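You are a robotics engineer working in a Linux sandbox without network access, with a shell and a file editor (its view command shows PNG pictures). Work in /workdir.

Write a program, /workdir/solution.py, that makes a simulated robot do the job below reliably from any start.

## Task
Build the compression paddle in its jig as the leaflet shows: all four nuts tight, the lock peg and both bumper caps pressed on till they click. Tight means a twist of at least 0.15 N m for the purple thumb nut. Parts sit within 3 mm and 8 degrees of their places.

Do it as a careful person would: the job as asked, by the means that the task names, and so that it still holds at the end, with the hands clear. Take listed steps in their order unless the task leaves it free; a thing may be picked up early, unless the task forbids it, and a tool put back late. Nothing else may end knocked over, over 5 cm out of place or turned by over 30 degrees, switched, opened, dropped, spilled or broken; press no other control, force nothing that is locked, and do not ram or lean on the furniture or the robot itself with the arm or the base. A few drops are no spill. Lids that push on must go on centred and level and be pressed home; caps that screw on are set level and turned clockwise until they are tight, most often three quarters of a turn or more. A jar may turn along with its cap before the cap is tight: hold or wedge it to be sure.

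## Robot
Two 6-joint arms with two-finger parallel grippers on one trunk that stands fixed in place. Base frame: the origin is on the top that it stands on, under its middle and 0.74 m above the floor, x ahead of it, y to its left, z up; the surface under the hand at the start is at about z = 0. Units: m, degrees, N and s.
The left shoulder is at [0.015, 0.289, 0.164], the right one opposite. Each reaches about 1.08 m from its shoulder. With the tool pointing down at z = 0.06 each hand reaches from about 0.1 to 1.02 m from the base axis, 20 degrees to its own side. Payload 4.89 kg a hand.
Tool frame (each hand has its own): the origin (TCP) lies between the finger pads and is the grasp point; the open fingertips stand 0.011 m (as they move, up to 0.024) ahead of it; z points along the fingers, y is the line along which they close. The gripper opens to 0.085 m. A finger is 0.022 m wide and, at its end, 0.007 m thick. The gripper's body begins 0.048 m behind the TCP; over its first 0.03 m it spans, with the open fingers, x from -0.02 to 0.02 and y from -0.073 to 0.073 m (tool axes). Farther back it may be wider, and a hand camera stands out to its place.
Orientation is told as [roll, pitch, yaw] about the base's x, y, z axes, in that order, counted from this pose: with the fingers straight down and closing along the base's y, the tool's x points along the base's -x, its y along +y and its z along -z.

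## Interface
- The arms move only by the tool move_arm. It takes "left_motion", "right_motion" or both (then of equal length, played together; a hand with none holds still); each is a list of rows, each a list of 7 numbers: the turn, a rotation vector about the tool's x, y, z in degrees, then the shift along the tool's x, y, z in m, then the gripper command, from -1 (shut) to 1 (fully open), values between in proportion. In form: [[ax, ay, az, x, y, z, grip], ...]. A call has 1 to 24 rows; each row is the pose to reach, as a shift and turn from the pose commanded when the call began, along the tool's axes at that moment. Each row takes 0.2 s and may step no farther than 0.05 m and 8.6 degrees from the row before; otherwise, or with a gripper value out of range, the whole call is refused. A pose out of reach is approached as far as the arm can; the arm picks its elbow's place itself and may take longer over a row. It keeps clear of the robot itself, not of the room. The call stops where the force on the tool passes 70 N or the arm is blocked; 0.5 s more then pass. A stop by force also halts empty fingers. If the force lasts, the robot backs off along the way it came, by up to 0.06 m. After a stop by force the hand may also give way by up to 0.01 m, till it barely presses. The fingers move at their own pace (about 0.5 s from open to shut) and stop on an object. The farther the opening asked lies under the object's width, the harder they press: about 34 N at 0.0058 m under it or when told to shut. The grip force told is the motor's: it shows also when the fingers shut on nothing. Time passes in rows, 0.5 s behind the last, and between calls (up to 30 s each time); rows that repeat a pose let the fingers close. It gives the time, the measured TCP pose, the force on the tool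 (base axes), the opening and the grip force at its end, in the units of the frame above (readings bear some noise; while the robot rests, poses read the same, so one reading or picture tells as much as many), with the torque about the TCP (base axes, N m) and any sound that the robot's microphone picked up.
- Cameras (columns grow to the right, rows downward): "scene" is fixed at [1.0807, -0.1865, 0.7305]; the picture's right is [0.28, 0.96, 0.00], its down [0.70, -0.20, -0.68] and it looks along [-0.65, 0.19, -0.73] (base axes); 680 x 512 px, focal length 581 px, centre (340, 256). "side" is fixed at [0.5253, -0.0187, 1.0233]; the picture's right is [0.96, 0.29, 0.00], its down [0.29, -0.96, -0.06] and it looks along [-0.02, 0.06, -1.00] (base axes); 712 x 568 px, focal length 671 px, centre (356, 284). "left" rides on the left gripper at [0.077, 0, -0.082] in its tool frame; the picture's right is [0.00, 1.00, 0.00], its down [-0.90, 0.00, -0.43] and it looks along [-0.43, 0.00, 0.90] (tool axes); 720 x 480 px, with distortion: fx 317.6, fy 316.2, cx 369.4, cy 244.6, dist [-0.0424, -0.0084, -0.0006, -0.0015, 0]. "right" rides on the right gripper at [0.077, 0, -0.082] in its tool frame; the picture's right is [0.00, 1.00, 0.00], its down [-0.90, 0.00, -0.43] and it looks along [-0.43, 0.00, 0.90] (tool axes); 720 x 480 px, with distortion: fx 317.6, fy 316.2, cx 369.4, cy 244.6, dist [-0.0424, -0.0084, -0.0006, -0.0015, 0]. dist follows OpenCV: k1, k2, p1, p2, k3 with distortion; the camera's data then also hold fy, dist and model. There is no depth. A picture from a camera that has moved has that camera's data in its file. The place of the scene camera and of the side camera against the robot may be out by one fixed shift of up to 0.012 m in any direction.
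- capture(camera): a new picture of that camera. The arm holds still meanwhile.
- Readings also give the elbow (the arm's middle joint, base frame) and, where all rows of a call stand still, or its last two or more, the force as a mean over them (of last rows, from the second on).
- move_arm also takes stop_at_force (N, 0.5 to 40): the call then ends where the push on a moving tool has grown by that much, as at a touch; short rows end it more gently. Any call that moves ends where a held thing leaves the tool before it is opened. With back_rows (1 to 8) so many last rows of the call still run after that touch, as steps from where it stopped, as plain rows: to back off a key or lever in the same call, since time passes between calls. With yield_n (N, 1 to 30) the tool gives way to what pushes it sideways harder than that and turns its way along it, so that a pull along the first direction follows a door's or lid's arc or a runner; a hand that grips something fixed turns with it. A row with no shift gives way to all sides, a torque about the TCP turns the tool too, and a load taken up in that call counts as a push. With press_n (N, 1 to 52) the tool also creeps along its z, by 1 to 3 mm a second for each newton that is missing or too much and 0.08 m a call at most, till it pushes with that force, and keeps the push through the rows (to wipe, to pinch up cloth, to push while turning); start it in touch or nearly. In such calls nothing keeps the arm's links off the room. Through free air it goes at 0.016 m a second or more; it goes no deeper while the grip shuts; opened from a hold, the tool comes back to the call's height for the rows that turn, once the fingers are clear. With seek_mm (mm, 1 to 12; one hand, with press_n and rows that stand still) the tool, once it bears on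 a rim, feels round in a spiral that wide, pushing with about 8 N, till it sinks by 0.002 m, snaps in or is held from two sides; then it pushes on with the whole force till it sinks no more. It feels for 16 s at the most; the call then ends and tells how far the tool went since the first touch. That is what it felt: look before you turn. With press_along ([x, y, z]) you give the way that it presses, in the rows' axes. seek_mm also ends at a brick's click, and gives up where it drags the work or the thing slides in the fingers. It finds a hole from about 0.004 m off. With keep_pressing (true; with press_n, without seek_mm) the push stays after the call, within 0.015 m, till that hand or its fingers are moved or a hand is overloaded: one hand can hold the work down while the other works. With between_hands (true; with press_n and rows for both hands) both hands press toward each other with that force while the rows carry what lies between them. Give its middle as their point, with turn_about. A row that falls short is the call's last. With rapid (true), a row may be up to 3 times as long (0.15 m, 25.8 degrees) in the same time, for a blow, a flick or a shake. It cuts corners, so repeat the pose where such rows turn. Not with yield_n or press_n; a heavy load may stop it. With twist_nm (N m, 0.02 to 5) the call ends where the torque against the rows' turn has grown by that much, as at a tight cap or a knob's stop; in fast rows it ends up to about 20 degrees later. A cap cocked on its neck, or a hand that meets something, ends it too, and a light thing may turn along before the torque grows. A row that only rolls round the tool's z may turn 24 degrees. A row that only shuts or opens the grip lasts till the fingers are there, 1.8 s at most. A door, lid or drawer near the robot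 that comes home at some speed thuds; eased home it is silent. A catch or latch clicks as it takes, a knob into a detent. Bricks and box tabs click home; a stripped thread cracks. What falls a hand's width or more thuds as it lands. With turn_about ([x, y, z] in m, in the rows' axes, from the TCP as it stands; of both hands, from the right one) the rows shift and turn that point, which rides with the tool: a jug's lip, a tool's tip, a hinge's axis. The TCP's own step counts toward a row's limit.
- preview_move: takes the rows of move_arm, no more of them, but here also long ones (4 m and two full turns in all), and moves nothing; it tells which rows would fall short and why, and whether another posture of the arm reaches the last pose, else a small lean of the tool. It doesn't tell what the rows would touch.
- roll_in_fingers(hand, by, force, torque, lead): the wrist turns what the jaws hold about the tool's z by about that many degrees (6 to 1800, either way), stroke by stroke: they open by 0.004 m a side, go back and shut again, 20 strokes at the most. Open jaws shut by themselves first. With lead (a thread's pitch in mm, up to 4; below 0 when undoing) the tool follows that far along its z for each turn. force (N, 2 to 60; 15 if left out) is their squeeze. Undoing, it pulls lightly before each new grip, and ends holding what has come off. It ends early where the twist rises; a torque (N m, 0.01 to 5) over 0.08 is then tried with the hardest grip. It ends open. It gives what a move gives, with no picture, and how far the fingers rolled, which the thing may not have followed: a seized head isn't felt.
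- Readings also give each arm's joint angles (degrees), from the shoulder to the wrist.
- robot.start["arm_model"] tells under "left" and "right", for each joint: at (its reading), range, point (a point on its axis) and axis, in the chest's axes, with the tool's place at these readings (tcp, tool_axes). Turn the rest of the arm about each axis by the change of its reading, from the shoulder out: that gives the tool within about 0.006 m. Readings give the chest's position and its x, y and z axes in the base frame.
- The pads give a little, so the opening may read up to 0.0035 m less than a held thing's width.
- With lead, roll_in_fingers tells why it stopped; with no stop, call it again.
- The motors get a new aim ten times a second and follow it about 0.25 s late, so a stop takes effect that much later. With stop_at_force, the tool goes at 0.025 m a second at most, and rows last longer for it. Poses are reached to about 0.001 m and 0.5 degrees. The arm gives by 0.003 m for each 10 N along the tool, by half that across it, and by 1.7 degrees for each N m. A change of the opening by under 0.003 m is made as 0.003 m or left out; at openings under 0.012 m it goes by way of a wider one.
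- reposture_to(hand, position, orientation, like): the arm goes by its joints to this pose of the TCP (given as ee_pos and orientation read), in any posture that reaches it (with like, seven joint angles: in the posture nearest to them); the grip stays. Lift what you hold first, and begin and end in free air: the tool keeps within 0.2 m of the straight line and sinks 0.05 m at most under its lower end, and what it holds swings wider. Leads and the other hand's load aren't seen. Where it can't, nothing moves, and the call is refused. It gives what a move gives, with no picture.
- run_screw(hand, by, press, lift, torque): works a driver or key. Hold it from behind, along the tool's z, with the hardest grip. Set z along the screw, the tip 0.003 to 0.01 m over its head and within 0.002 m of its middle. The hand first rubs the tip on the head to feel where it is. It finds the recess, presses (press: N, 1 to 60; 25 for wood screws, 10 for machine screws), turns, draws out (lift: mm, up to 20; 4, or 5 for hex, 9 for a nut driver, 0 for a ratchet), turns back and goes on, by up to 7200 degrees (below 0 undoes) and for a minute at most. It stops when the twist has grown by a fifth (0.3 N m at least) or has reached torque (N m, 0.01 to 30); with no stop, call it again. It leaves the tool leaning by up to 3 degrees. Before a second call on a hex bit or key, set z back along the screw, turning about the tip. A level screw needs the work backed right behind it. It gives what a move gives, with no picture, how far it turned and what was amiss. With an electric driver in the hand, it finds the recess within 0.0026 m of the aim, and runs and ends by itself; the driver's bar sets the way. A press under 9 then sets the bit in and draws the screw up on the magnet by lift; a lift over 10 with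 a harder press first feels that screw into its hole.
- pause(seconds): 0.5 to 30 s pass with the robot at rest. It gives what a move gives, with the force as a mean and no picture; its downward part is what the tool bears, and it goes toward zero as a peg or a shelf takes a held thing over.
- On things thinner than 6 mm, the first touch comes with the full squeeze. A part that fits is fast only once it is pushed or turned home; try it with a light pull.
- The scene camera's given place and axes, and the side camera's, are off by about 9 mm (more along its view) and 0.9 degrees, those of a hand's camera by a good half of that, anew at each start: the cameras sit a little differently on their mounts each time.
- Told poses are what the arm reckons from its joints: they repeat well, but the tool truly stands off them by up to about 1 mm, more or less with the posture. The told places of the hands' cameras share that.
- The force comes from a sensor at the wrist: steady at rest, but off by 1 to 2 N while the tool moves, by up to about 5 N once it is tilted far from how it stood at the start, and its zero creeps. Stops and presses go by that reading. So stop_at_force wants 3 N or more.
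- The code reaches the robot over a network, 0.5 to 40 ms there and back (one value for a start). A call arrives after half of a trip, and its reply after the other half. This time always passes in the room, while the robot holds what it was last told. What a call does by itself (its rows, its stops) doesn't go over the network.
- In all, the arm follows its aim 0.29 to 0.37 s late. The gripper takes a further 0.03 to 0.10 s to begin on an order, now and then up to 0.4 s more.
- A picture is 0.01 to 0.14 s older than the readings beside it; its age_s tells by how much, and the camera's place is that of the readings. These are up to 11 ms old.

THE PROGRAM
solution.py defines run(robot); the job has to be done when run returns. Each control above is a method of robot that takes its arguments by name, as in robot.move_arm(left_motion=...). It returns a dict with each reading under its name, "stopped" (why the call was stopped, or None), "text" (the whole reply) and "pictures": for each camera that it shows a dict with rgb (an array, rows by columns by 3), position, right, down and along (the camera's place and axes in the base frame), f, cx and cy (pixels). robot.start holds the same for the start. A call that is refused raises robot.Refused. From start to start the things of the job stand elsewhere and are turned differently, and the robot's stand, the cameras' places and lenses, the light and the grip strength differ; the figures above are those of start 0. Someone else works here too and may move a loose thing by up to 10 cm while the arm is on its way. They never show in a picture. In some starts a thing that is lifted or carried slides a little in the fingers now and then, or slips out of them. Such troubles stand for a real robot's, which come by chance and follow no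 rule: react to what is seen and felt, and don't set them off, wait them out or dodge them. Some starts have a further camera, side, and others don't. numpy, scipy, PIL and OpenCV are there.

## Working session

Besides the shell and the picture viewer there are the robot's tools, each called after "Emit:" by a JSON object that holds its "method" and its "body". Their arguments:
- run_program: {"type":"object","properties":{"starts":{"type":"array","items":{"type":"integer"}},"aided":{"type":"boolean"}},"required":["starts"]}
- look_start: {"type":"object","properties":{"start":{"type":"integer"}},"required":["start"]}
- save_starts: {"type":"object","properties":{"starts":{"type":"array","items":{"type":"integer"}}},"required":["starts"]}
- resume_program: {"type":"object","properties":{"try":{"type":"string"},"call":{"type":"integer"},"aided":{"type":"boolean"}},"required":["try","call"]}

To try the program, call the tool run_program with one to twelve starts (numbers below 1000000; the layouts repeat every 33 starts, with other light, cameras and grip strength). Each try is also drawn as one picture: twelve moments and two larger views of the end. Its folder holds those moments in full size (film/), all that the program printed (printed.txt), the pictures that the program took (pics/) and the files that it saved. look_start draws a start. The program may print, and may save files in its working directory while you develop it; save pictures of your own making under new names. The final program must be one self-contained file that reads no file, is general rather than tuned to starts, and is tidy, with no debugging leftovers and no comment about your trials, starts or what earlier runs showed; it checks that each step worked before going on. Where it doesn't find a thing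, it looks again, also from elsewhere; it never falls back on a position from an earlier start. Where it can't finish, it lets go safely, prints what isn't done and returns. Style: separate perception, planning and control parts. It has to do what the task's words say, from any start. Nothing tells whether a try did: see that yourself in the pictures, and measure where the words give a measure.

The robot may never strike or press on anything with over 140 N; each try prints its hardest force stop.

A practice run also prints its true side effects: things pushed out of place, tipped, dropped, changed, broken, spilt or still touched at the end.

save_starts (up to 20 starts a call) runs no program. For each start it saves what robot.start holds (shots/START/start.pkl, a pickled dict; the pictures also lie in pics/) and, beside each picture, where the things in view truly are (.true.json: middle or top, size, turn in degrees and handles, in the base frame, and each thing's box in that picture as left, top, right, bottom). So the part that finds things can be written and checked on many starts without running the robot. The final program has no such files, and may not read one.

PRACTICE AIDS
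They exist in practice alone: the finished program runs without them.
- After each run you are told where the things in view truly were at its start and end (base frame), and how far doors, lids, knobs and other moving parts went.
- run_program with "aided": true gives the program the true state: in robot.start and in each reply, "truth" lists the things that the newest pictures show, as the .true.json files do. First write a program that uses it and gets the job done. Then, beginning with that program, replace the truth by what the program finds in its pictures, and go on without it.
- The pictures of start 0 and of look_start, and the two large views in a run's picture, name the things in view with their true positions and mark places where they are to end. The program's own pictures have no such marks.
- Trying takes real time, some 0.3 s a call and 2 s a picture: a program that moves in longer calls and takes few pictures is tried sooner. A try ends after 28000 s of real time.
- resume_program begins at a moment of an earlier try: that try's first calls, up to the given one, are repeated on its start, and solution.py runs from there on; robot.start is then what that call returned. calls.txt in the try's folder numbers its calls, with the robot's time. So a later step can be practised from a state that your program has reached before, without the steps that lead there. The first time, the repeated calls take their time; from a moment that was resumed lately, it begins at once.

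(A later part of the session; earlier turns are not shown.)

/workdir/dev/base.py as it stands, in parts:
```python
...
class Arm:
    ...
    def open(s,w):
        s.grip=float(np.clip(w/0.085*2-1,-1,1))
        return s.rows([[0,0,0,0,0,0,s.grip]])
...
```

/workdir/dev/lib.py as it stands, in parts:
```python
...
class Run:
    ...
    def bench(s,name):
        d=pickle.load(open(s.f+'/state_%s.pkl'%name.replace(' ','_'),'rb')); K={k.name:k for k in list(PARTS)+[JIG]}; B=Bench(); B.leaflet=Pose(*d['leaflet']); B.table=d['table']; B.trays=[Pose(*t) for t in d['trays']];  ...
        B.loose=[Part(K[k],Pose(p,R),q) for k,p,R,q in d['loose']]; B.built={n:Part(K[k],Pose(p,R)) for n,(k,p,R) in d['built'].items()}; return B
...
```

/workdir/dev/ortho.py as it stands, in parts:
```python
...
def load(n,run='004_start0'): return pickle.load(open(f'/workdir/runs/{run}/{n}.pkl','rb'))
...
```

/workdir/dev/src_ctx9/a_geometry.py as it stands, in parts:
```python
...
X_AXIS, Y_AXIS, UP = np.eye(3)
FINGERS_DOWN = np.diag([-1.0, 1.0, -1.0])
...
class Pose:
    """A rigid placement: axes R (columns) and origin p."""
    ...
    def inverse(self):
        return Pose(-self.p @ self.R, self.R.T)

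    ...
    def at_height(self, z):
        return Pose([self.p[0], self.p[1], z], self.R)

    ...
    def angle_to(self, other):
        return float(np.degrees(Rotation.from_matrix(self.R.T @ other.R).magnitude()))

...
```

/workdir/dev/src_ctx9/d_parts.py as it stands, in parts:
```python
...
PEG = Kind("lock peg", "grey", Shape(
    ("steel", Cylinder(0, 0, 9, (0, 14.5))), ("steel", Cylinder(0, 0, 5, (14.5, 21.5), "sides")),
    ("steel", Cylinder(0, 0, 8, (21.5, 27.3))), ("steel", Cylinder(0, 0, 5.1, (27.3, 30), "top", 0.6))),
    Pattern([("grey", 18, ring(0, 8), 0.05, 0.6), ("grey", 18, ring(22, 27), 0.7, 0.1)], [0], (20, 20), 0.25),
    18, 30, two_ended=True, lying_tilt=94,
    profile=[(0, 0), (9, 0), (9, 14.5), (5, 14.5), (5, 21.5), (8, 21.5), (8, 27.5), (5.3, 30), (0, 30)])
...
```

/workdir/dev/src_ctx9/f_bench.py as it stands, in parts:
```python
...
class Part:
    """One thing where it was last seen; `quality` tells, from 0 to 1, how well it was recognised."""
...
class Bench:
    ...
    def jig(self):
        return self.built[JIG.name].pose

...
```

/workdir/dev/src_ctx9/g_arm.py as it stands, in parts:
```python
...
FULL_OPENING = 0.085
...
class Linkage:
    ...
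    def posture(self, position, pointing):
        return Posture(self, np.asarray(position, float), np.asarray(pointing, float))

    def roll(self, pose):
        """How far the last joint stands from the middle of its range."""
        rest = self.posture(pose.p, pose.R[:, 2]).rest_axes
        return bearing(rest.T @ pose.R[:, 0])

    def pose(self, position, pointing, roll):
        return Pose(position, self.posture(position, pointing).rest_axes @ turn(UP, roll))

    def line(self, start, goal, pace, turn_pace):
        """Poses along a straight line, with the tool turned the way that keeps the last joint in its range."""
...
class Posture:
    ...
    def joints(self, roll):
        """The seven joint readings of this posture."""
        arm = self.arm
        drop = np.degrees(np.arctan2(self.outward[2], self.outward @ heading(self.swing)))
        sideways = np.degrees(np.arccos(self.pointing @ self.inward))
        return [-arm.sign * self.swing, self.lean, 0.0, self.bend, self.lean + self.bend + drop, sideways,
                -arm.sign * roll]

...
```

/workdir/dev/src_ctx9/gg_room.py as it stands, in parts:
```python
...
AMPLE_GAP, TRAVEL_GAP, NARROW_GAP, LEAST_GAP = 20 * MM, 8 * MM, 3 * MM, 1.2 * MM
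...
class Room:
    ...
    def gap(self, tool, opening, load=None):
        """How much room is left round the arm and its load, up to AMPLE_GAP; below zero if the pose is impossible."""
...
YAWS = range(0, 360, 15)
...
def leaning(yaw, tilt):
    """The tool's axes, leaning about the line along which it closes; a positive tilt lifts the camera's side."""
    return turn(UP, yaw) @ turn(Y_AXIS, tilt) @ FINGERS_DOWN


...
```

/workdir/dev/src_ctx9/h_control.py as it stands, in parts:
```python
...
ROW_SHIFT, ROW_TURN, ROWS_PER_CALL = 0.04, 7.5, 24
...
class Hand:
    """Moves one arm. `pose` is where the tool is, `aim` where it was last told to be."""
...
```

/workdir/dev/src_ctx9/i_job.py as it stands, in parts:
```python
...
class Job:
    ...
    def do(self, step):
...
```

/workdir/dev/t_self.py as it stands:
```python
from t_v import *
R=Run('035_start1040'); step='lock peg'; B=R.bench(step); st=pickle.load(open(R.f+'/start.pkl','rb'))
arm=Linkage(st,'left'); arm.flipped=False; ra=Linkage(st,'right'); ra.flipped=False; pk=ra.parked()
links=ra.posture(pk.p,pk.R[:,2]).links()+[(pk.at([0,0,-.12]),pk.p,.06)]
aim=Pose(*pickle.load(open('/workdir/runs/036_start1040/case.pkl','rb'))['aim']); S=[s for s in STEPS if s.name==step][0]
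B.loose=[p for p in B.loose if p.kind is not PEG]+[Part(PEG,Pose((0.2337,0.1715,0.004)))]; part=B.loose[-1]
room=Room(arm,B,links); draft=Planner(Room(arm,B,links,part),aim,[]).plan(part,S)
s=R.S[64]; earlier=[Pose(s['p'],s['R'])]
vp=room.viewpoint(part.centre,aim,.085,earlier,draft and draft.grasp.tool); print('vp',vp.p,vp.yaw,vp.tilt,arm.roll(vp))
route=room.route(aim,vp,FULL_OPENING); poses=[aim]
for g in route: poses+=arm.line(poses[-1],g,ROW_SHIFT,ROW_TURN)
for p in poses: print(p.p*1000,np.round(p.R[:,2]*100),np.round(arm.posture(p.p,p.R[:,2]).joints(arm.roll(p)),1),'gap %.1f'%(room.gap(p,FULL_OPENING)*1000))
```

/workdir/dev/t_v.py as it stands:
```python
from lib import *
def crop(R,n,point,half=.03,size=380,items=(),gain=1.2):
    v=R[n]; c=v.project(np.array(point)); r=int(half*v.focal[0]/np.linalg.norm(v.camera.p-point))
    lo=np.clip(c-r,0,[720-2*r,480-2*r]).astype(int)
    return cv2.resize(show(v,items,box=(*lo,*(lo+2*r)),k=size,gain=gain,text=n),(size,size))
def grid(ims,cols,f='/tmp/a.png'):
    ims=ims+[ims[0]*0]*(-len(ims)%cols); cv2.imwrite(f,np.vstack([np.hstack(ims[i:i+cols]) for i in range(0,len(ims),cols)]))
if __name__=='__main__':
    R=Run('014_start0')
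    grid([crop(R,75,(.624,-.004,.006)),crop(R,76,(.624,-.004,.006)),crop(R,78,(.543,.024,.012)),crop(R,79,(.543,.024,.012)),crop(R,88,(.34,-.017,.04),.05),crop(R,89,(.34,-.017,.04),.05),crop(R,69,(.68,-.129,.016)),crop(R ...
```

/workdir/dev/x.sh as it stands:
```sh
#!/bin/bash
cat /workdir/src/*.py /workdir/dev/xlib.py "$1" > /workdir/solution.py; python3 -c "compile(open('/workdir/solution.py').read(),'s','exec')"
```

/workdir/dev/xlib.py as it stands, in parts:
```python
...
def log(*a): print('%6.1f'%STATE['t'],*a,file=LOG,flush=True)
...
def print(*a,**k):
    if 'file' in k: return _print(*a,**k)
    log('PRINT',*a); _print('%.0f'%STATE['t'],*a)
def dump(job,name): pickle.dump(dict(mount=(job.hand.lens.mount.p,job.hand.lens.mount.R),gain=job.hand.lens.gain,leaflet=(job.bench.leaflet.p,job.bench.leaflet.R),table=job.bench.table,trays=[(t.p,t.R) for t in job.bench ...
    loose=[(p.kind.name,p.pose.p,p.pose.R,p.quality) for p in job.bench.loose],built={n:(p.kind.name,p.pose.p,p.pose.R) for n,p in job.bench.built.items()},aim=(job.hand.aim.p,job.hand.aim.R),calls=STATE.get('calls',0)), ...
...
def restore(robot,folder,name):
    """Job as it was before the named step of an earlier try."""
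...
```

View /tmp/a.png

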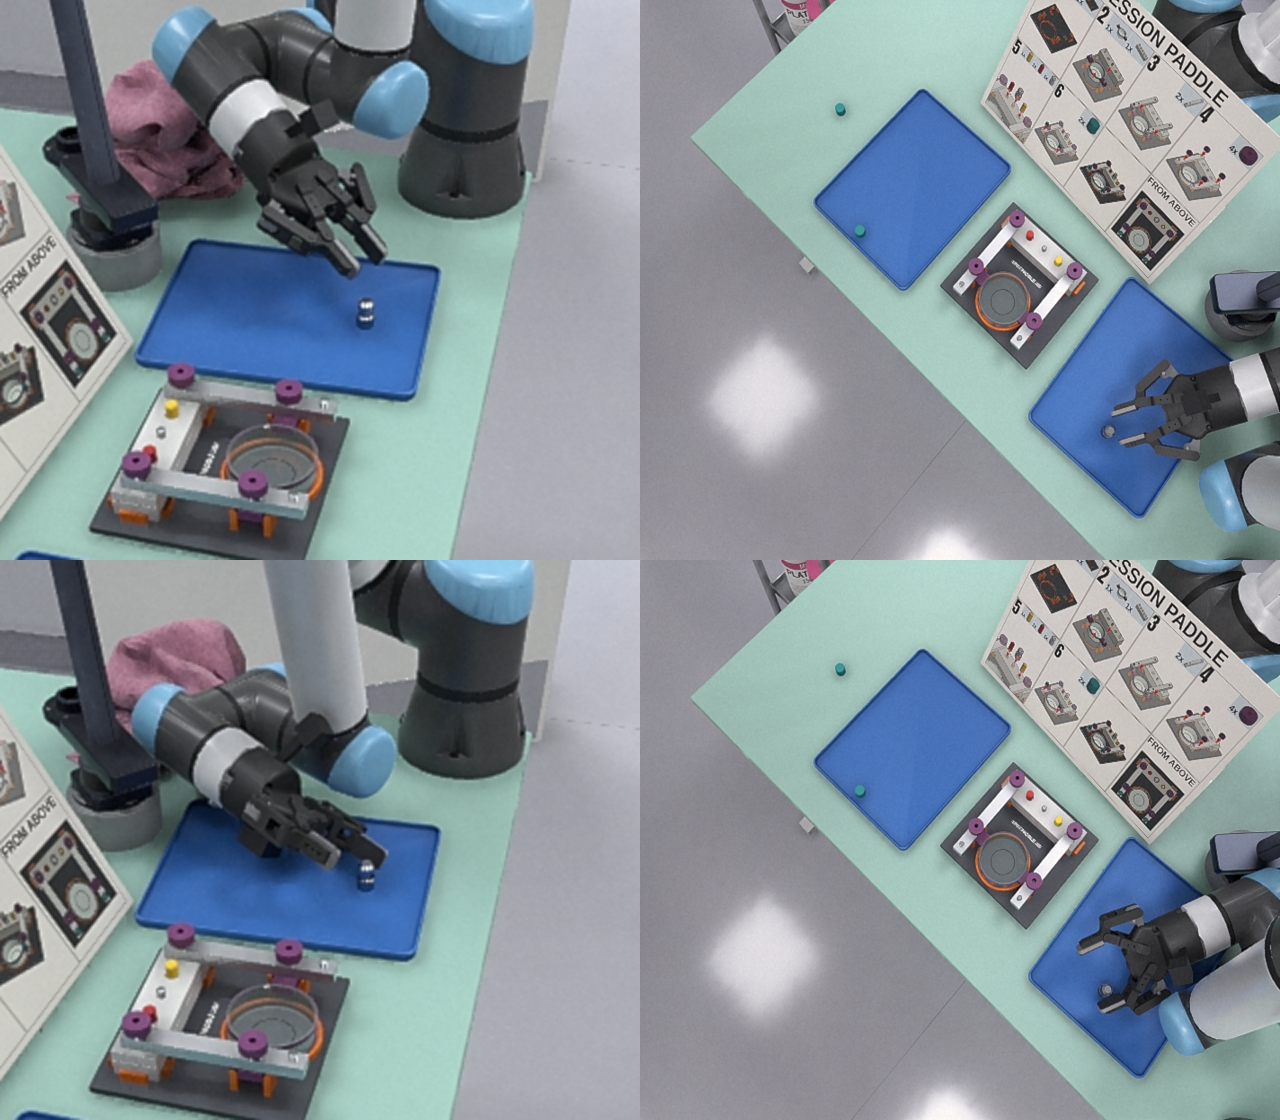

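```bash
cd /workdir; cat > dev/e28.py <<'E'
_play=Hand.play
def play(self,poses,**o):
    J=[self.arm.posture(p.p,p.R[:,2]).joints(self.arm.roll(p)) for p in [self.aim]+poses]
    t=STATE['t']; log('play',len(poses),'grip',self.grip,o)
    if len(poses)>6:
        for p,j in zip([self.aim]+poses,J): log('      ',p.p*1000,np.round(p.R[:,2]*100),np.round(j,1))
    pickle.dump([(p.p,p.R) for p in [self.aim]+poses],open('play%d.pkl'%STATE['calls'],'wb'))
    r=_play(self,poses,**o); log('   done in %.1f'%(STATE['t']-t),r,'call',STATE['calls'])
    if STATE['calls']>=250 or 'limit' in STATE.get('text',''): raise SystemExit
    return r
Hand.play=play
_r2=Hand.read
def read(self,reply):
    STATE['text']=reply.get('text',''); log('      joints',reply.get('left_joint angles')); return _r2(self,reply)
Hand.read=read
def run(robot):
    job=restore(robot,'035_start1040','lock peg')
    try: job.do(job.to_do[0])
    except SystemExit: pass
E
dev/x.sh dev/e28.py
```

```text
(no output)
```

Emit:
{"method": "resume_program", "body": {"try": "035_start1040", "call": 218, "aided": true}}

```text
start 1040: the program ran to its end; ended at 1110 s after 32 calls; force stops 0; side effects: none; picture: runs/041_start1040/film.png
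truly, at the start (base frame, m): black paddle jig middle [0.354, -0.056, 0.018], turned 135.0 degrees; grey carrier block middle [0.457, -0.295, 0.027], turned 135.0 degrees; clear spot cup middle [0.086, 0.097, 0.027], turned 134.0 degrees; silver side arm middle [0.497, -0.233, 0.014], turned -135.0 degrees; red coding pin middle [0.474, 0.067, 0.012], turned 136.0 degrees; silver side arm middle [0.538, -0.192, 0.014], turned -135.0 degrees; yellow coding pin middle [0.6, -0.212, 0.016], turned 36.0 degrees; purple thumb nut middle [0.249, 0.09, 0.011], turned 137.0 degrees; purple thumb nut middle [0.143, 0.146, 0.011], turned -6.0 degrees; purple thumb nut middle [0.295, 0.14, 0.011], turned 137.0 degrees; purple thumb nut middle [0.228, 0.212, 0.011], turned 75.0 degrees; teal bumper cap middle [0.655, -0.367, 0.007], turned 142.0 degrees; teal bumper cap middle [0.618, -0.15, 0.011], turned 122.0 degrees; steel lock peg middle [0.187, 0.257, 0.013], turned 37.0 degrees; paddle leaflet middle [0.195, -0.268, 0.133], turned 129.0 degrees; paddle arm tray middle [0.526, -0.225, 0.006], turned 135.0 degrees
truly, at the end (base frame, m): black paddle jig middle [0.354, -0.057, 0.018], turned 135.0 degrees; grey carrier block middle [0.314, -0.097, 0.033], turned 135.0 degrees; clear spot cup middle [0.384, -0.026, 0.033], turned 135.0 degrees; silver side arm middle [0.403, -0.092, 0.048], turned 135.0 degrees; red coding pin middle [0.336, -0.118, 0.039], turned 62.0 degrees; silver side arm middle [0.317, -0.009, 0.048], turned 135.0 degrees; yellow coding pin middle [0.293, -0.076, 0.039], turned -24.0 degrees; purple thumb nut middle [0.357, -0.139, 0.057], turned 112.0 degrees; purple thumb nut middle [0.427, -0.068, 0.057], turned 28.0 degrees; purple thumb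 nut middle [0.271, -0.055, 0.057], turned 97.0 degrees; purple thumb nut middle [0.342, 0.017, 0.057], turned 42.0 degrees; teal bumper cap middle [0.655, -0.367, 0.007], turned 142.0 degrees; teal bumper cap middle [0.618, -0.15, 0.011], turned 122.0 degrees; steel lock peg middle [0.233, 0.172, 0.019], turned -68.0 degrees; paddle cup tray middle [0.183, 0.116, 0.006], turned 137.0 degrees; pink patient top middle [-0.149, 0.138, 0.044], its own corners (two of the hem, then the upper outer ends) [[-0.221, 0.199, 0.004], [-0.128, 0.144, 0.002], [-0.297, 0.104, 0.012], [-0.155, 0.23, 0.001]], the middle of its top edge [-0.093, 0.037, 0.004], 12% lying open
```

```bash
cd /workdir; grep -v "^ *[0-9.]* *\[" runs/041_start1040/log.txt | cut -c1-220 | tail -52; tail -45 runs/041_start1040/log.txt | cut -c1-200
```

```text
1076.1       joints [7.2, -16.0, 0.0, 142.8, 105.5, 68.6, -136.8]
1080.4    done in 4.3 True call 235
1080.4   look 3 fetch/close_in
1080.4   recognised lock peg [235.4 170.8  12.9] t94 q0.77 | true-est [-0.4  0.2] z-4.0 tilt 94
1080.4   sharpen False d [0. 0. 0.] share 0.00 n0
1080.4  pick lock peg [235.4 170.8  12.9] t94 q0.77 | true-est [-0.4  0.2] z-4.0 tilt 94 yaw-140 tilt-30 h1.5 s1.5 open30 tip94 roll137
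1080.4 play 2 grip 0.030000000000000002 {}
1080.4       joints [7.0, -16.0, 0.0, 142.8, 105.4, 68.7, -137.0]
1082.3    done in 1.9 True call 237
1082.3 play 13 grip 0.030000000000000002 {'stop_at_force': 6.0}
1082.3       joints [7.0, -6.0, 0.0, 148.0, 120.6, 68.7, -136.9]
1085.7    done in 3.4 True call 238
1085.7 play 1 grip 0.010000000000000002 {}
1085.7       joints [6.8, -6.0, 0.0, 148.0, 120.4, 68.5, -137.3]
1086.8    done in 1.1 True call 239
1086.8 play 5 grip 0.010000000000000002 {}
1086.8       joints [6.7, -16.1, 0.0, 142.8, 105.1, 68.5, -137.4]
1088.5    done in 1.7 True call 240
1088.5  held w18.1 g25
1088.5  set_down at [233.7 171.5   4. ] tilt 0
1088.5 play 17 grip 0.010000000000000002 {}
1088.5       joints [57.2, 26.0, 0.0, 114.4, 82.4, 123.6, -19.1]
1092.7    done in 4.2 True call 241
1092.7 play 6 grip 0.010000000000000002 {'stop_at_force': 6.0}
1092.7       joints [57.0, 29.0, 0.0, 114.9, 85.7, 123.3, -18.9]
1094.6    done in 1.9 True call 242
1094.6 play 7 grip 0.010000000000000002 {'stop_at_force': 6.0}
1094.6       joints [57.1, 29.4, 0.0, 114.9, 86.0, 123.3, -18.8]
1096.1    ~ left [232.  152.4  24.5] F [ 0.9  3.1 -0.8] M [16.  1. 11.] w18.1 g25 stopped in row 5 (left hand): TOUCH
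1096.1    done in 1.5 False call 243
1096.1   lowered, off goal [-0.   0.1  1.8] F [ 0.9  3.1 -0.8]
1096.1 play 1 grip 0.030000000000000002 {}
1096.1       joints [57.1, 29.4, 0.0, 114.9, 86.1, 123.3, -18.8]
1097.2    done in 1.1 True call 244
1097.2 play 5 grip 0.030000000000000002 {}
1097.2       joints [57.1, 22.7, 0.0, 113.0, 77.5, 123.3, -18.8]
1098.9    done in 1.7 True call 245
1098.9 play 19 grip 0.085 {}
1098.9       joints [29.1, -21.7, 0.0, 144.6, 123.3, 90.3, 43.9]
1103.8    done in 4.9 True call 246
1103.8   look 4 fetch/close_in/look_at
1103.8   recognised lock peg [233.6 171.8  19. ] t0 q0.79 | true-est [-0.6  0.2] z-0.0 tilt 0
1103.8 play 15 grip 0.030000000000000002 {}
1103.8       joints [28.7, -22.1, 0.0, 144.6, 122.7, 89.9, -61.1]
1108.2    done in 4.4 True call 248
1108.2   look 5 fetch/close_in
1108.2   recognised lock peg [233.4 171.5  19. ] t0 q0.85 | true-est [-0.4  0.5] z-0.0 tilt 0
1108.2   sharpen True d [-0.  -0.1  0. ] share 0.88 n379
1108.2  pick lock peg [233.4 171.4  19. ] t0 q0.85 | true-est [-0.4  0.6] z-0.0 tilt 0 yaw270 tilt0 h17.0 s0.0 open30 tip0 roll61
1108.2 play 2 grip 0.030000000000000002 {}
1108.2       joints [28.7, -22.1, 0.0, 144.6, 122.7, 89.9, -61.1]
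1110.0    done in 1.8 True call 250
1098.9        [232.5 157.7  89.8] [  6.  73. -68.] [ 53.6  11.    0.  121.4  93.  119.   -1.4]
1098.9        [232.6 158.7  90.9] [  6.  69. -72.] [ 52.6   8.4   0.  123.3  96.4 117.7   2. ]
1098.9        [232.7 159.8  92. ] [  5.  64. -77.] [ 51.4   5.7   0.  125.3  99.7 116.1   5.5]
1098.9        [232.8 160.9  93.1] [  5.  58. -81.] [ 50.    3.    0.  127.3 103.  114.4   9. ]
1098.9        [232.9 161.9  94.2] [  4.  53. -85.] [ 48.5   0.3   0.  129.3 106.2 112.5  12.5]
1098.9        [232.9 163.   95.3] [  4.  47. -88.] [ 46.8  -2.4   0.  131.2 109.3 110.4  16. ]
1098.9        [233.  164.   96.4] [  3.  41. -91.] [ 45.   -5.1   0.  133.2 112.1 108.1  19.4]
1098.9        [233.1 165.1  97.4] [  3.  34. -94.] [ 43.   -7.7   0.  135.1 114.6 105.7  22.9]
1098.9        [233.2 166.2  98.5] [  2.  28. -96.] [ 40.9 -10.2   0.  136.9 116.8 103.2  26.4]
1098.9        [233.3 167.2  99.6] [  2.  22. -97.] [ 38.6 -12.7   0.  138.7 118.7 100.6  29.9]
1098.9        [233.4 168.3 100.7] [  1.  16. -99.] [ 36.2 -15.1   0.  140.3 120.3  98.   33.4]
1098.9        [233.5 169.4 101.8] [  1.  11. -99.] [ 33.8 -17.4   0.  141.8 121.5  95.3  36.8]
1098.9        [233.6 170.4 102.9] [   0.    5. -100.] [ 31.3 -19.6   0.  143.3 122.3  92.6  40.3]
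1098.9        [233.7 171.5 104. ] [   0.    0. -100.] [ 28.8 -21.8   0.  144.6 122.8  90.   43.8]
1098.9        [233.7 171.5 104. ] [   0.    0. -100.] [ 28.8 -21.8   0.  144.6 122.8  90.   43.8]
1098.9       joints [29.1, -21.7, 0.0, 144.6, 123.3, 90.3, 43.9]
1103.8    done in 4.9 True call 246
1103.8   look 4 fetch/close_in/look_at
1103.8   recognised lock peg [233.6 171.8  19. ] t0 q0.79 | true-est [-0.6  0.2] z-0.0 tilt 0
1103.8 play 15 grip 0.030000000000000002 {}
1103.8        [233.8 171.3 104. ] [   0.    0. -100.] [ 28.9 -21.7   0.  144.6 123.   90.1  43.8]
1103.8        [233.8 171.3 104.1] [   0.    0. -100.] [ 28.9 -21.7   0.  144.6 122.9  90.1  36.3]
1103.8        [233.7 171.3 104.2] [   0.    0. -100.] [ 28.9 -21.8   0.  144.6 122.9  90.1  28.8]
1103.8        [233.7 171.4 104.2] [   0.    0. -100.] [ 28.9 -21.8   0.  144.6 122.9  90.1  21.3]
1103.8        [233.7 171.4 104.3] [   0.    0. -100.] [ 28.9 -21.8   0.  144.6 122.9  90.1  13.8]
1103.8        [233.7 171.5 104.4] [   0.    0. -100.] [ 28.9 -21.8   0.  144.6 122.8  90.1   6.3]
1103.8        [233.7 171.5 104.5] [   0.    0. -100.] [ 28.9 -21.8   0.  144.6 122.8  90.1  -1.2]
1103.8        [233.7 171.5 104.5] [   0.    0. -100.] [ 28.8 -21.8   0.  144.5 122.8  90.1  -8.7]
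1103.8        [233.7 171.6 104.6] [   0.    0. -100.] [ 28.8 -21.9   0.  144.5 122.7  90.  -16.2]
1103.8        [233.7 171.6 104.7] [   0.    0. -100.] [ 28.8 -21.9   0.  144.5 122.7  90.  -23.7]
1103.8        [233.7 171.7 104.7] [   0.    0. -100.] [ 28.8 -21.9   0.  144.5 122.7  90.  -31.2]
1103.8        [233.7 171.7 104.8] [   0.    0. -100.] [ 28.8 -21.9   0.  144.5 122.6  90.  -38.7]
1103.8        [233.7 171.7 104.9] [   0.    0. -100.] [ 28.8 -21.9   0.  144.5 122.6  90.  -46.2]
1103.8        [233.6 171.8 104.9] [   0.    0. -100.] [ 28.8 -21.9   0.  144.5 122.6  90.  -53.8]
1103.8        [233.6 171.8 105. ] [   0.    0. -100.] [ 28.7 -21.9   0.  144.5 122.6  90.  -61.3]
1103.8        [233.6 171.8 105. ] [   0.    0. -100.] [ 28.7 -21.9   0.  144.5 122.6  90.  -61.3]
1103.8       joints [28.7, -22.1, 0.0, 144.6, 122.7, 89.9, -61.1]
1108.2    done in 4.4 True call 248
1108.2   look 5 fetch/close_in
1108.2   recognised lock peg [233.4 171.5  19. ] t0 q0.85 | true-est [-0.4  0.5] z-0.0 tilt 0
1108.2   sharpen True d [-0.  -0.1  0. ] share 0.88 n379
1108.2  pick lock peg [233.4 171.4  19. ] t0 q0.85 | true-est [-0.4  0.6] z-0.0 tilt 0 yaw270 tilt0 h17.0 s0.0 open30 tip0 roll61
1108.2 play 2 grip 0.030000000000000002 {}
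1108.2       joints [28.7, -22.1, 0.0, 144.6, 122.7, 89.9, -61.1]
1110.0    done in 1.8 True call 250
```

```bash
cd /workdir; cat >> dev/t_self.py <<'E'
stop=Pose([0.2433,0.1476,0.0586],Rotation.from_euler("xyz",[74.2,60.5,-89.1],degrees=True).as_matrix()@FINGERS_DOWN)
print('stop',stop.R[:,2],'angle from aim',aim.angle_to(stop),'in tool',(aim.inverse()@stop).p*1000,Rotation.from_matrix((aim.inverse()@stop).R).as_rotvec(degrees=True))
for p in poses[2:8]: s=aim.inverse()@p; print('row',s.p*1000,Rotation.from_matrix(s.R).as_rotvec(degrees=True))
res=[]
for tilt,yaw in product((0,-25,25,45),YAWS):
    axes=leaning(yaw,tilt); pose=Pose(part.centre-axes[:,2]*.085,axes)
    if room.gap(pose,FULL_OPENING)<TRAVEL_GAP: continue
    route=room.route(aim,pose,FULL_OPENING)
    if not route: continue
    ps=[aim]
    for g in route:
        if np.linalg.norm(g.p-ps[-1].p)>1e-5 or g.angle_to(ps[-1])>.01: ps+=arm.line(ps[-1],g,ROW_SHIFT,ROW_TURN)
    J=np.array([arm.posture(p.p,p.R[:,2]).joints(arm.roll(p)) for p in ps])
    print(tilt,yaw,len(route),'row4',ps[4].p*1000,J[4],'max q6 %.0f bend %.1f step %.0f'%(J[:,5].max(),J[:,3].max(),np.abs(np.diff(J,axis=0)).max()))
E
cd dev; python3 t_self.py | sed -n '/^stop/,$p' | cut -c1-200 | head -60
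```

```text
stop [ 0.96  0.25 -0.13] angle from aim 34.75517392581225 in tool [-12.87  24.83  32.87] [ -1.61  18.67 -29.27]
row [ 2.11 13.    4.3 ] [ 0.17 -2.79 -6.88]
row [ 4.22 25.99  8.6 ] [  0.66  -5.72 -13.2 ]
row [ 6.33 38.99 12.9 ] [  1.47  -8.77 -19.09]
row [ 8.44 51.99 17.21] [  2.61 -11.92 -24.65]
row [10.55 64.98 21.51] [  4.07 -15.16 -29.95]
row [12.65 77.98 25.81] [  5.86 -18.43 -35.03]
0 0 4 row4 [245.74 117.41  84.6 ] [ 66.64  11.26   0.   148.91 174.35 139.68 -84.09] max q6 154 bend 156.1 step 5
0 15 4 row4 [244.12 120.02  84.6 ] [ 67.08  11.59   0.   149.33 174.96 140.49 -83.26] max q6 154 bend 156.1 step 5
0 30 4 row4 [222.52 176.91 164.6 ] [ 70.53  -9.98   0.   153.87 156.87 148.41 -91.38] max q6 154 bend 156.1 step 14
0 165 4 row4 [270.41  77.65  84.6 ] [  59.98    7.72    0.    141.7   163.83  126.78 -111.81] max q6 154 bend 156.1 step 8
0 180 1 row4 [222.42 168.86  92.36] [  59.04   -7.97    0.    155.48  162.58  126.54 -119.41] max q6 154 bend 156.5 step 8
0 195 1 row4 [222.42 168.86  92.36] [  59.04   -7.97    0.    155.48  162.58  126.54 -113.41] max q6 154 bend 156.5 step 8
0 210 4 row4 [270.41  77.65  84.6 ] [  59.98    7.72    0.    141.7   163.83  126.78 -102.81] max q6 154 bend 156.1 step 8
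0 225 4 row4 [265.36  85.79  84.6 ] [ 61.33   8.18   0.   143.29 166.1  129.46 -99.66] max q6 154 bend 156.1 step 8
0 240 4 row4 [265.36  85.79  84.6 ] [ 61.33   8.18   0.   143.29 166.1  129.46 -96.93] max q6 154 bend 156.1 step 8
0 255 4 row4 [261.16  92.56  84.6 ] [ 62.46   8.67   0.   144.57 167.97 131.69 -94.54] max q6 154 bend 156.1 step 8
0 270 1 row4 [219.91 168.27  89.77] [ 65.71   0.99   0.   156.35 171.17 136.71 -88.34] max q6 154 bend 156.5 step 5
0 285 4 row4 [254.55 103.21  84.6 ] [ 64.25   9.64   0.   146.49 170.8  135.16 -90.78] max q6 154 bend 156.1 step 7
0 300 4 row4 [254.55 103.21  84.6 ] [ 64.25   9.64   0.   146.49 170.8  135.16 -88.63] max q6 154 bend 156.1 step 6
0 315 4 row4 [251.91 107.47  84.6 ] [ 64.97  10.09   0.   147.24 171.9  136.53 -87.27] max q6 154 bend 156.1 step 6
0 330 4 row4 [249.59 111.2   84.6 ] [ 65.6   10.51   0.   147.87 172.84 137.72 -86.08] max q6 154 bend 156.1 step 5
0 345 4 row4 [247.55 114.48  84.6 ] [ 66.15  10.9    0.   148.42 173.65 138.76 -85.03] max q6 154 bend 156.1 step 5
-25 180 1 row4 [229.49 168.27  87.65] [  61.66   -1.51    0.    155.16  167.25  132.56 -115.42] max q6 154 bend 156.2 step 7
-25 195 4 row4 [270.41  77.65  84.6 ] [  59.98    7.72    0.    141.7   163.83  126.78 -109.29] max q6 154 bend 156.1 step 7
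-25 210 4 row4 [270.41  77.65  84.6 ] [  59.98    7.72    0.    141.7   163.83  126.78 -107.41] max q6 154 bend 156.1 step 7
-25 225 4 row4 [270.41  77.65  84.6 ] [  59.98    7.72    0.    141.7   163.83  126.78 -105.44] max q6 154 bend 156.1 step 8
-25 240 4 row4 [270.41  77.65  84.6 ] [  59.98    7.72    0.    141.7   163.83  126.78 -103.33] max q6 154 bend 156.1 step 7
-25 255 4 row4 [270.41  77.65  84.6 ] [  59.98    7.72    0.    141.7   163.83  126.78 -101.02] max q6 154 bend 156.1 step 8
25 0 4 row4 [247.55 114.48  84.6 ] [ 66.15  10.9    0.   148.42 173.65 138.76 -84.63] max q6 154 bend 156.1 step 4
25 15 4 row4 [245.74 117.41  84.6 ] [ 66.64  11.26   0.   148.91 174.35 139.68 -84.37] max q6 154 bend 156.1 step 4
25 30 4 row4 [245.74 117.41  84.6 ] [ 66.64  11.26   0.   148.91 174.35 139.68 -83.32] max q6 154 bend 156.1 step 4
25 45 4 row4 [222.52 176.91 164.6 ] [ 70.53  -9.98   0.   153.87 156.87 148.41 -91.95] max q6 154 bend 156.1 step 14
25 60 4 row4 [222.52 176.91 164.6 ] [ 70.53  -9.98   0.   153.87 156.87 148.41 -91.49] max q6 154 bend 156.1 step 14
25 195 1 row4 [204.3  163.84  92.22] [  62.48   -9.47    0.    153.74  155.07  126.4  -107.95] max q6 154 bend 156.1 step 8
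25 210 1 row4 [207.87 159.35  91.13] [ 65.16  -5.39   0.   150.93 150.92 130.97 -96.19] max q6 154 bend 156.1 step 9
25 225 1 row4 [211.6  156.6   90.32] [ 66.18  -2.97   0.   148.96 147.58 133.41 -88.38] max q6 154 bend 156.1 step 10
25 240 1 row4 [215.24 156.42  89.17] [ 67.42  -0.39   0.   148.72 148.31 136.69 -84.61] max q6 154 bend 156.1 step 10
25 255 1 row4 [218.36 156.08  88.76] [ 67.13   0.23   0.   148.15 147.46 137.12 -81.19] max q6 154 bend 156.1 step 10
25 270 4 row4 [254.55 103.21  84.6 ] [ 64.25   9.64   0.   146.49 170.8  135.16 -89.87] max q6 154 bend 156.1 step 5
25 285 4 row4 [251.91 107.47  84.6 ] [ 64.97  10.09   0.   147.24 171.9  136.53 -89.01] max q6 154 bend 156.1 step 6
25 300 4 row4 [251.91 107.47  84.6 ] [ 64.97  10.09   0.   147.24 171.9  136.53 -87.68] max q6 154 bend 156.1 step 6
25 315 4 row4 [249.59 111.2   84.6 ] [ 65.6   10.51   0.   147.87 172.84 137.72 -87.16] max q6 154 bend 156.1 step 6
25 330 4 row4 [249.59 111.2   84.6 ] [ 65.6   10.51   0.   147.87 172.84 137.72 -86.02] max q6 154 bend 156.1 step 5
25 345 4 row4 [247.55 114.48  84.6 ] [ 66.15  10.9    0.   148.42 173.65 138.76 -85.68] max q6 154 bend 156.1 step 5
45 0 4 row4 [239.39 127.64  94.1 ] [ 68.35  10.14   0.   150.25 173.89 142.82 -88.59] max q6 154 bend 156.1 step 4
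45 15 4 row4 [239.39 127.64  94.1 ] [ 68.35  10.14   0.   150.25 173.89 142.82 -88.09] max q6 154 bend 156.1 step 4
45 30 4 row4 [238.03 129.83  94.1 ] [ 68.71  10.41   0.   150.59 174.31 143.48 -88.18] max q6 154 bend 156.1 step 4
45 45 4 row4 [238.03 129.83  94.1 ] [ 68.71  10.41   0.   150.59 174.31 143.48 -87.72] max q6 154 bend 156.1 step 4
45 60 4 row4 [238.03 129.83  94.1 ] [ 68.71  10.41   0.   150.59 174.31 143.48 -87.3 ] max q6 154 bend 156.1 step 4Traceback (most recent call last):
  File "/workdir/dev/t_self.py", line 26, in <module>
    print(tilt,yaw,len(route),'row4',ps[4].p*1000,J[4],'max q6 %.0f bend %.1f step %.0f'%(J[:,5].max(),J[:,3].max(),np.abs(np.diff(J,axis=0)).max()))
                                     ~~^^^
IndexError: list index out of range
```

```bash
cd /workdir; cat > dev/e26.py <<'E'
def run(robot):
    job=restore(robot,'035_start1040','lock peg'); h=job.hand; h.aim=h.pose; h.grip=FULL_OPENING
    goal=h.arm.pose(job.bench.jig.p,-UP,27.2).at_height(h.aim.p[2])
    poses=h.arm.line(h.aim,goal,ROW_SHIFT,ROW_TURN)[:24]
    t=STATE['t']; ok=h.play(poses); r=robot.pause(seconds=0.5); p=poses[-1]
    print(ok,'dt %.1f'%(STATE['t']-t),h.pose.p*1000,'joints',r['left_joint angles'],'model',np.round(h.arm.posture(p.p,p.R[:,2]).joints(h.arm.roll(p)),1),h.force)
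E
dev/x.sh dev/e26.py; sed -n 1,12p runs/035_start1040/log.txt | cut -c1-250; python3 - <<'E'
import pickle,numpy as np
np.set_printoptions(precision=1,suppress=True,linewidth=200)
d=pickle.load(open('/workdir/runs/035_start1040/state_lock_peg.pkl','rb'))
c=d['clutter']; print(len(c),c.min(0)*1000,c.max(0)*1000); print([(k,p*1000) for k,p,R,q in d['loose']])
E
```

```text
   6.7   look 0 prepare/survey
  10.9   look 1 prepare/survey
  13.7   look 2 prepare/survey
  17.9   look 3 prepare/survey
  22.1   look 4 prepare/survey
  27.4   look 5 prepare/measure_camera
  29.8   look 6 prepare/measure_camera
  32.2   look 7 prepare/measure_camera
  34.6   look 8 prepare/measure_camera
  37.0   look 9 prepare/measure_camera
  39.4   look 10 prepare/measure_camera
  41.8   look 11 prepare/measure_camera
82 [-170.   26.   20.] [-50. 218.  60.]
[('cap', array([ 655.4, -366.6,   -0. ])), ('lock peg', array([176.6, 246. ,  13.9])), ('cap', array([ 618.2, -149.4,    4. ])), ('lock peg', array([406.4,  31.5,  18.9]))]
```

Emit:
{"method": "resume_program", "body": {"try": "035_start1040", "call": 245, "aided": true}}

```text
start 1040: the program ran to its end; ended at 1110 s after 3 calls; force stops 0; side effects: none; picture: runs/042_start1040/film.png
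truly, at the start (base frame, m): black paddle jig middle [0.354, -0.056, 0.018], turned 135.0 degrees; grey carrier block middle [0.457, -0.295, 0.027], turned 135.0 degrees; clear spot cup middle [0.086, 0.097, 0.027], turned 134.0 degrees; silver side arm middle [0.497, -0.233, 0.014], turned -135.0 degrees; red coding pin middle [0.474, 0.067, 0.012], turned 136.0 degrees; silver side arm middle [0.538, -0.192, 0.014], turned -135.0 degrees; yellow coding pin middle [0.6, -0.212, 0.016], turned 36.0 degrees; purple thumb nut middle [0.249, 0.09, 0.011], turned 137.0 degrees; purple thumb nut middle [0.143, 0.146, 0.011], turned -6.0 degrees; purple thumb nut middle [0.295, 0.14, 0.011], turned 137.0 degrees; purple thumb nut middle [0.228, 0.212, 0.011], turned 75.0 degrees; teal bumper cap middle [0.655, -0.367, 0.007], turned 142.0 degrees; teal bumper cap middle [0.618, -0.15, 0.011], turned 122.0 degrees; steel lock peg middle [0.187, 0.257, 0.013], turned 37.0 degrees; paddle leaflet middle [0.195, -0.268, 0.133], turned 129.0 degrees; paddle arm tray middle [0.526, -0.225, 0.006], turned 135.0 degrees
truly, at the end (base frame, m): black paddle jig middle [0.354, -0.057, 0.018], turned 135.0 degrees; grey carrier block middle [0.314, -0.097, 0.033], turned 135.0 degrees; clear spot cup middle [0.384, -0.026, 0.033], turned 135.0 degrees; silver side arm middle [0.403, -0.092, 0.048], turned 135.0 degrees; red coding pin middle [0.336, -0.118, 0.039], turned 62.0 degrees; silver side arm middle [0.317, -0.009, 0.048], turned 135.0 degrees; yellow coding pin middle [0.293, -0.076, 0.039], turned -24.0 degrees; purple thumb nut middle [0.357, -0.139, 0.057], turned 112.0 degrees; purple thumb nut middle [0.427, -0.068, 0.057], turned 28.0 degrees; purple thumb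 nut middle [0.271, -0.055, 0.057], turned 97.0 degrees; purple thumb nut middle [0.342, 0.017, 0.057], turned 42.0 degrees; teal bumper cap middle [0.655, -0.367, 0.007], turned 142.0 degrees; teal bumper cap middle [0.618, -0.15, 0.011], turned 122.0 degrees; steel lock peg middle [0.234, 0.171, 0.019], turned -140.0 degrees; paddle arm tray middle [0.526, -0.225, 0.006], turned 135.0 degrees; paddle cup tray middle [0.183, 0.116, 0.006], turned 137.0 degrees
1109 True dt 4.5 [354.2 -55.3  84.4] joints [44.4, 18.4, 0.0, 109.5, 127.8, 90.1, -27.2] model [ 44.5  18.4   0.  109.5 127.8  90.  -27.2] [ 0.3  0.8 -0.1]
```

```bash
cd /workdir; cat > dev/e26.py <<'E'
def run(robot):
    job=restore(robot,'035_start1040','lock peg'); h=job.hand; h.aim=h.pose; h.grip=FULL_OPENING; arm=h.arm; aim=h.aim
    B=job.bench; B.loose=[p for p in B.loose if p.kind is not PEG]+[Part(PEG,Pose((0.2337,0.1715,0.004)))]; part=B.loose[-1]; room=job.room()
    for tilt,yaw in product((0,25),YAWS):
        axes=leaning(yaw,tilt); pose=Pose(part.centre-axes[:,2]*.085,axes)
        if room.gap(pose,FULL_OPENING)<TRAVEL_GAP: continue
        route=room.route(aim,pose,FULL_OPENING)
        if not route: continue
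        ps=[aim]
        for g in route:
            if np.linalg.norm(g.p-ps[-1].p)>1e-5 or g.angle_to(ps[-1])>.01: ps+=arm.line(ps[-1],g,ROW_SHIFT,ROW_TURN)+[g]*2
        steps=[aim.inverse()@p for p in ps[1:25]]
        rows=[[*Rotation.from_matrix(s.R).as_rotvec(degrees=True).tolist(),*s.p.tolist(),1.0] for s in steps]
        print(tilt,yaw,len(route),'%.0f'%(route[0].p[2]*1000),robot.preview_move(left_motion=rows)['text'][:300])
E
dev/x.sh dev/e26.py
```

```text
(no output)
```

Emit:
{"method": "resume_program", "body": {"try": "035_start1040", "call": 245, "aided": true}}

```text
start 1040: the program ran to its end; ended at 1116 s after 33 calls; force stops 0; side effects: none; picture: runs/043_start1040/film.png
truly, at the start (base frame, m): black paddle jig middle [0.354, -0.056, 0.018], turned 135.0 degrees; grey carrier block middle [0.457, -0.295, 0.027], turned 135.0 degrees; clear spot cup middle [0.086, 0.097, 0.027], turned 134.0 degrees; silver side arm middle [0.497, -0.233, 0.014], turned -135.0 degrees; red coding pin middle [0.474, 0.067, 0.012], turned 136.0 degrees; silver side arm middle [0.538, -0.192, 0.014], turned -135.0 degrees; yellow coding pin middle [0.6, -0.212, 0.016], turned 36.0 degrees; purple thumb nut middle [0.249, 0.09, 0.011], turned 137.0 degrees; purple thumb nut middle [0.143, 0.146, 0.011], turned -6.0 degrees; purple thumb nut middle [0.295, 0.14, 0.011], turned 137.0 degrees; purple thumb nut middle [0.228, 0.212, 0.011], turned 75.0 degrees; teal bumper cap middle [0.655, -0.367, 0.007], turned 142.0 degrees; teal bumper cap middle [0.618, -0.15, 0.011], turned 122.0 degrees; steel lock peg middle [0.187, 0.257, 0.013], turned 37.0 degrees; paddle leaflet middle [0.195, -0.268, 0.133], turned 129.0 degrees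; paddle arm tray middle [0.526, -0.225, 0.006], turned 135.0 degrees
truly, at the end (base frame, m): black paddle jig middle [0.354, -0.057, 0.018], turned 135.0 degrees; grey carrier block middle [0.314, -0.097, 0.033], turned 135.0 degrees; clear spot cup middle [0.384, -0.026, 0.033], turned 135.0 degrees; silver side arm middle [0.403, -0.092, 0.048], turned 135.0 degrees; red coding pin middle [0.336, -0.118, 0.039], turned 62.0 degrees; silver side arm middle [0.317, -0.009, 0.048], turned 135.0 degrees; yellow coding pin middle [0.293, -0.076, 0.039], turned -24.0 degrees; purple thumb nut middle [0.357, -0.139, 0.057], turned 112.0 degrees; purple thumb nut middle [0.427, -0.068, 0.057], turned 28.0 degrees; purple thumb nut middle [0.271, -0.055, 0.057], turned 97.0 degrees; purple thumb nut middle [0.342, 0.017, 0.057], turned 42.0 degrees; teal bumper cap middle [0.655, -0.367, 0.007], turned 142.0 degrees; teal bumper cap middle [0.618, -0.15, 0.011], turned 122.0 degrees; steel lock peg middle [0.234, 0.171, 0.019], turned -140.0 degrees; paddle cup tray middle [0.183, 0.116, 0.006], turned 137.0 degrees; pink patient top middle [-0.149, 0.138, 0.044], its own corners (two of the hem, then the upper outer ends) [[-0.221, 0.199, 0.004], [-0.128, 0.144, 0.002], [-0.297, 0.104, 0.012], [-0.155, 0.23, 0.001]], the middle of its top edge [-0.093, 0.037, 0.004], 12% lying open
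1104 0 0 4 85 every row is in reach
1104 0 15 4 85 every row is in reach
1104 0 30 4 165 every row is in reach
1104 0 165 4 85 every row is in reach
1104 0 180 1 104 every row is in reach
1104 0 195 1 104 every row is in reach
1104 0 210 4 85 every row is in reach
1104 0 225 4 85 every row is in reach
1104 0 240 4 85 every row is in reach
1104 0 255 4 85 every row is in reach
1104 0 270 1 104 every row is in reach
1104 0 285 4 85 every row is in reach
1104 0 300 4 85 every row is in reach
1104 0 315 4 85 every row is in reach
1104 0 330 4 85 every row is in reach
1104 0 345 4 85 every row is in reach
1104 25 0 4 85 every row is in reach
1104 25 15 4 85 every row is in reach
1104 25 30 4 85 every row is in reach
1104 25 45 4 165 every row is in reach
1104 25 60 4 165 every row is in reach
1104 25 195 1 96 every row is in reach
1104 25 210 1 96 every row is in reach
1104 25 225 1 96 every row is in reach
1104 25 240 1 96 every row is in reach
1104 25 255 1 96 every row is in reach
1104 25 270 4 85 every row is in reach
1104 25 285 4 85 every row is in reach
1104 25 300 4 85 every row is in reach
1104 25 315 4 85 every row is in reach
1104 25 330 4 85 every row is in reach
1104 25 345 4 85 every row is in reach
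```

```bash
cd /workdir; cat > dev/e26.py <<'E'
def run(robot):
    job=restore(robot,'035_start1040','lock peg'); h=job.hand; h.aim=h.pose; arm=h.arm; aim=h.aim
    B=job.bench; B.loose=[p for p in B.loose if p.kind is not PEG]+[Part(PEG,Pose((0.2337,0.1715,0.004)))]; part=B.loose[-1]; room=job.room()
    for tilt,yaw in [(0,30),(0,0),(0,180),(0,165),(0,195),(0,345),(0,210),(25,195)]:
        axes=leaning(yaw,tilt); pose=Pose(part.centre-axes[:,2]*.085,axes)
        route=room.route(aim,pose,FULL_OPENING)
        ps=[aim]
        for g in route:
            if np.linalg.norm(g.p-ps[-1].p)>1e-5 or g.angle_to(ps[-1])>.01: ps+=arm.line(ps[-1],g,ROW_SHIFT,ROW_TURN)+[g]*2
        h.grip=FULL_OPENING; t=STATE['t']
        ok=h.play(ps[1:8]); r=robot.pause(seconds=0.5)
        print(tilt,yaw,ok,'%.1f'%(STATE['t']-t),h.pose.p*1000,r['left_joint angles'])
        if not ok: return
        h.grip=0.03
        for p in ps[:7][::-1]: h.play([p])
E
dev/x.sh dev/e26.py
```

```text
(no output)
```

Emit:
{"method": "resume_program", "body": {"try": "035_start1040", "call": 245, "aided": true}}

```text
start 1040: the program ran to its end; ended at 1109 s after 3 calls; force stops 1, the hardest at 494 N; side effects: pressed on the robot itself with the arm or base; picture: runs/044_start1040/film.png
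truly, at the start (base frame, m): black paddle jig middle [0.354, -0.056, 0.018], turned 135.0 degrees; grey carrier block middle [0.457, -0.295, 0.027], turned 135.0 degrees; clear spot cup middle [0.086, 0.097, 0.027], turned 134.0 degrees; silver side arm middle [0.497, -0.233, 0.014], turned -135.0 degrees; red coding pin middle [0.474, 0.067, 0.012], turned 136.0 degrees; silver side arm middle [0.538, -0.192, 0.014], turned -135.0 degrees; yellow coding pin middle [0.6, -0.212, 0.016], turned 36.0 degrees; purple thumb nut middle [0.249, 0.09, 0.011], turned 137.0 degrees; purple thumb nut middle [0.143, 0.146, 0.011], turned -6.0 degrees; purple thumb nut middle [0.295, 0.14, 0.011], turned 137.0 degrees; purple thumb nut middle [0.228, 0.212, 0.011], turned 75.0 degrees; teal bumper cap middle [0.655, -0.367, 0.007], turned 142.0 degrees; teal bumper cap middle [0.618, -0.15, 0.011], turned 122.0 degrees; steel lock peg middle [0.187, 0.257, 0.013], turned 37.0 degrees; paddle leaflet middle [0.195, -0.268, 0.133], turned 129.0 degrees; paddle arm tray middle [0.526, -0.225, 0.006], turned 135.0 degrees
truly, at the end (base frame, m): black paddle jig middle [0.354, -0.057, 0.018], turned 135.0 degrees; grey carrier block middle [0.314, -0.097, 0.033], turned 135.0 degrees; clear spot cup middle [0.384, -0.026, 0.033], turned 135.0 degrees; silver side arm middle [0.403, -0.092, 0.048], turned 135.0 degrees; red coding pin middle [0.336, -0.118, 0.039], turned 62.0 degrees; silver side arm middle [0.317, -0.009, 0.048], turned 135.0 degrees; yellow coding pin middle [0.293, -0.076, 0.039], turned -24.0 degrees; purple thumb nut middle [0.357, -0.139, 0.057], turned 112.0 degrees; purple thumb nut middle [0.427, -0.068, 0.057], turned 28.0 degrees; purple thumb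 nut middle [0.271, -0.055, 0.057], turned 97.0 degrees; purple thumb nut middle [0.342, 0.017, 0.057], turned 42.0 degrees; teal bumper cap middle [0.655, -0.367, 0.007], turned 142.0 degrees; teal bumper cap middle [0.618, -0.15, 0.011], turned 122.0 degrees; steel lock peg middle [0.234, 0.171, 0.019], turned -140.0 degrees; paddle cup tray middle [0.183, 0.116, 0.006], turned 137.0 degrees; pink patient top middle [-0.149, 0.138, 0.044], its own corners (two of the hem, then the upper outer ends) [[-0.221, 0.199, 0.004], [-0.128, 0.144, 0.002], [-0.297, 0.104, 0.012], [-0.155, 0.23, 0.001]], the middle of its top edge [-0.093, 0.037, 0.004], 12% lying open
1108 0 30 False 3.5 [223.9 151.4 122. ] [73.6, 27.3, 0.0, 151.0, 192.5, 168.0, -85.5]
```

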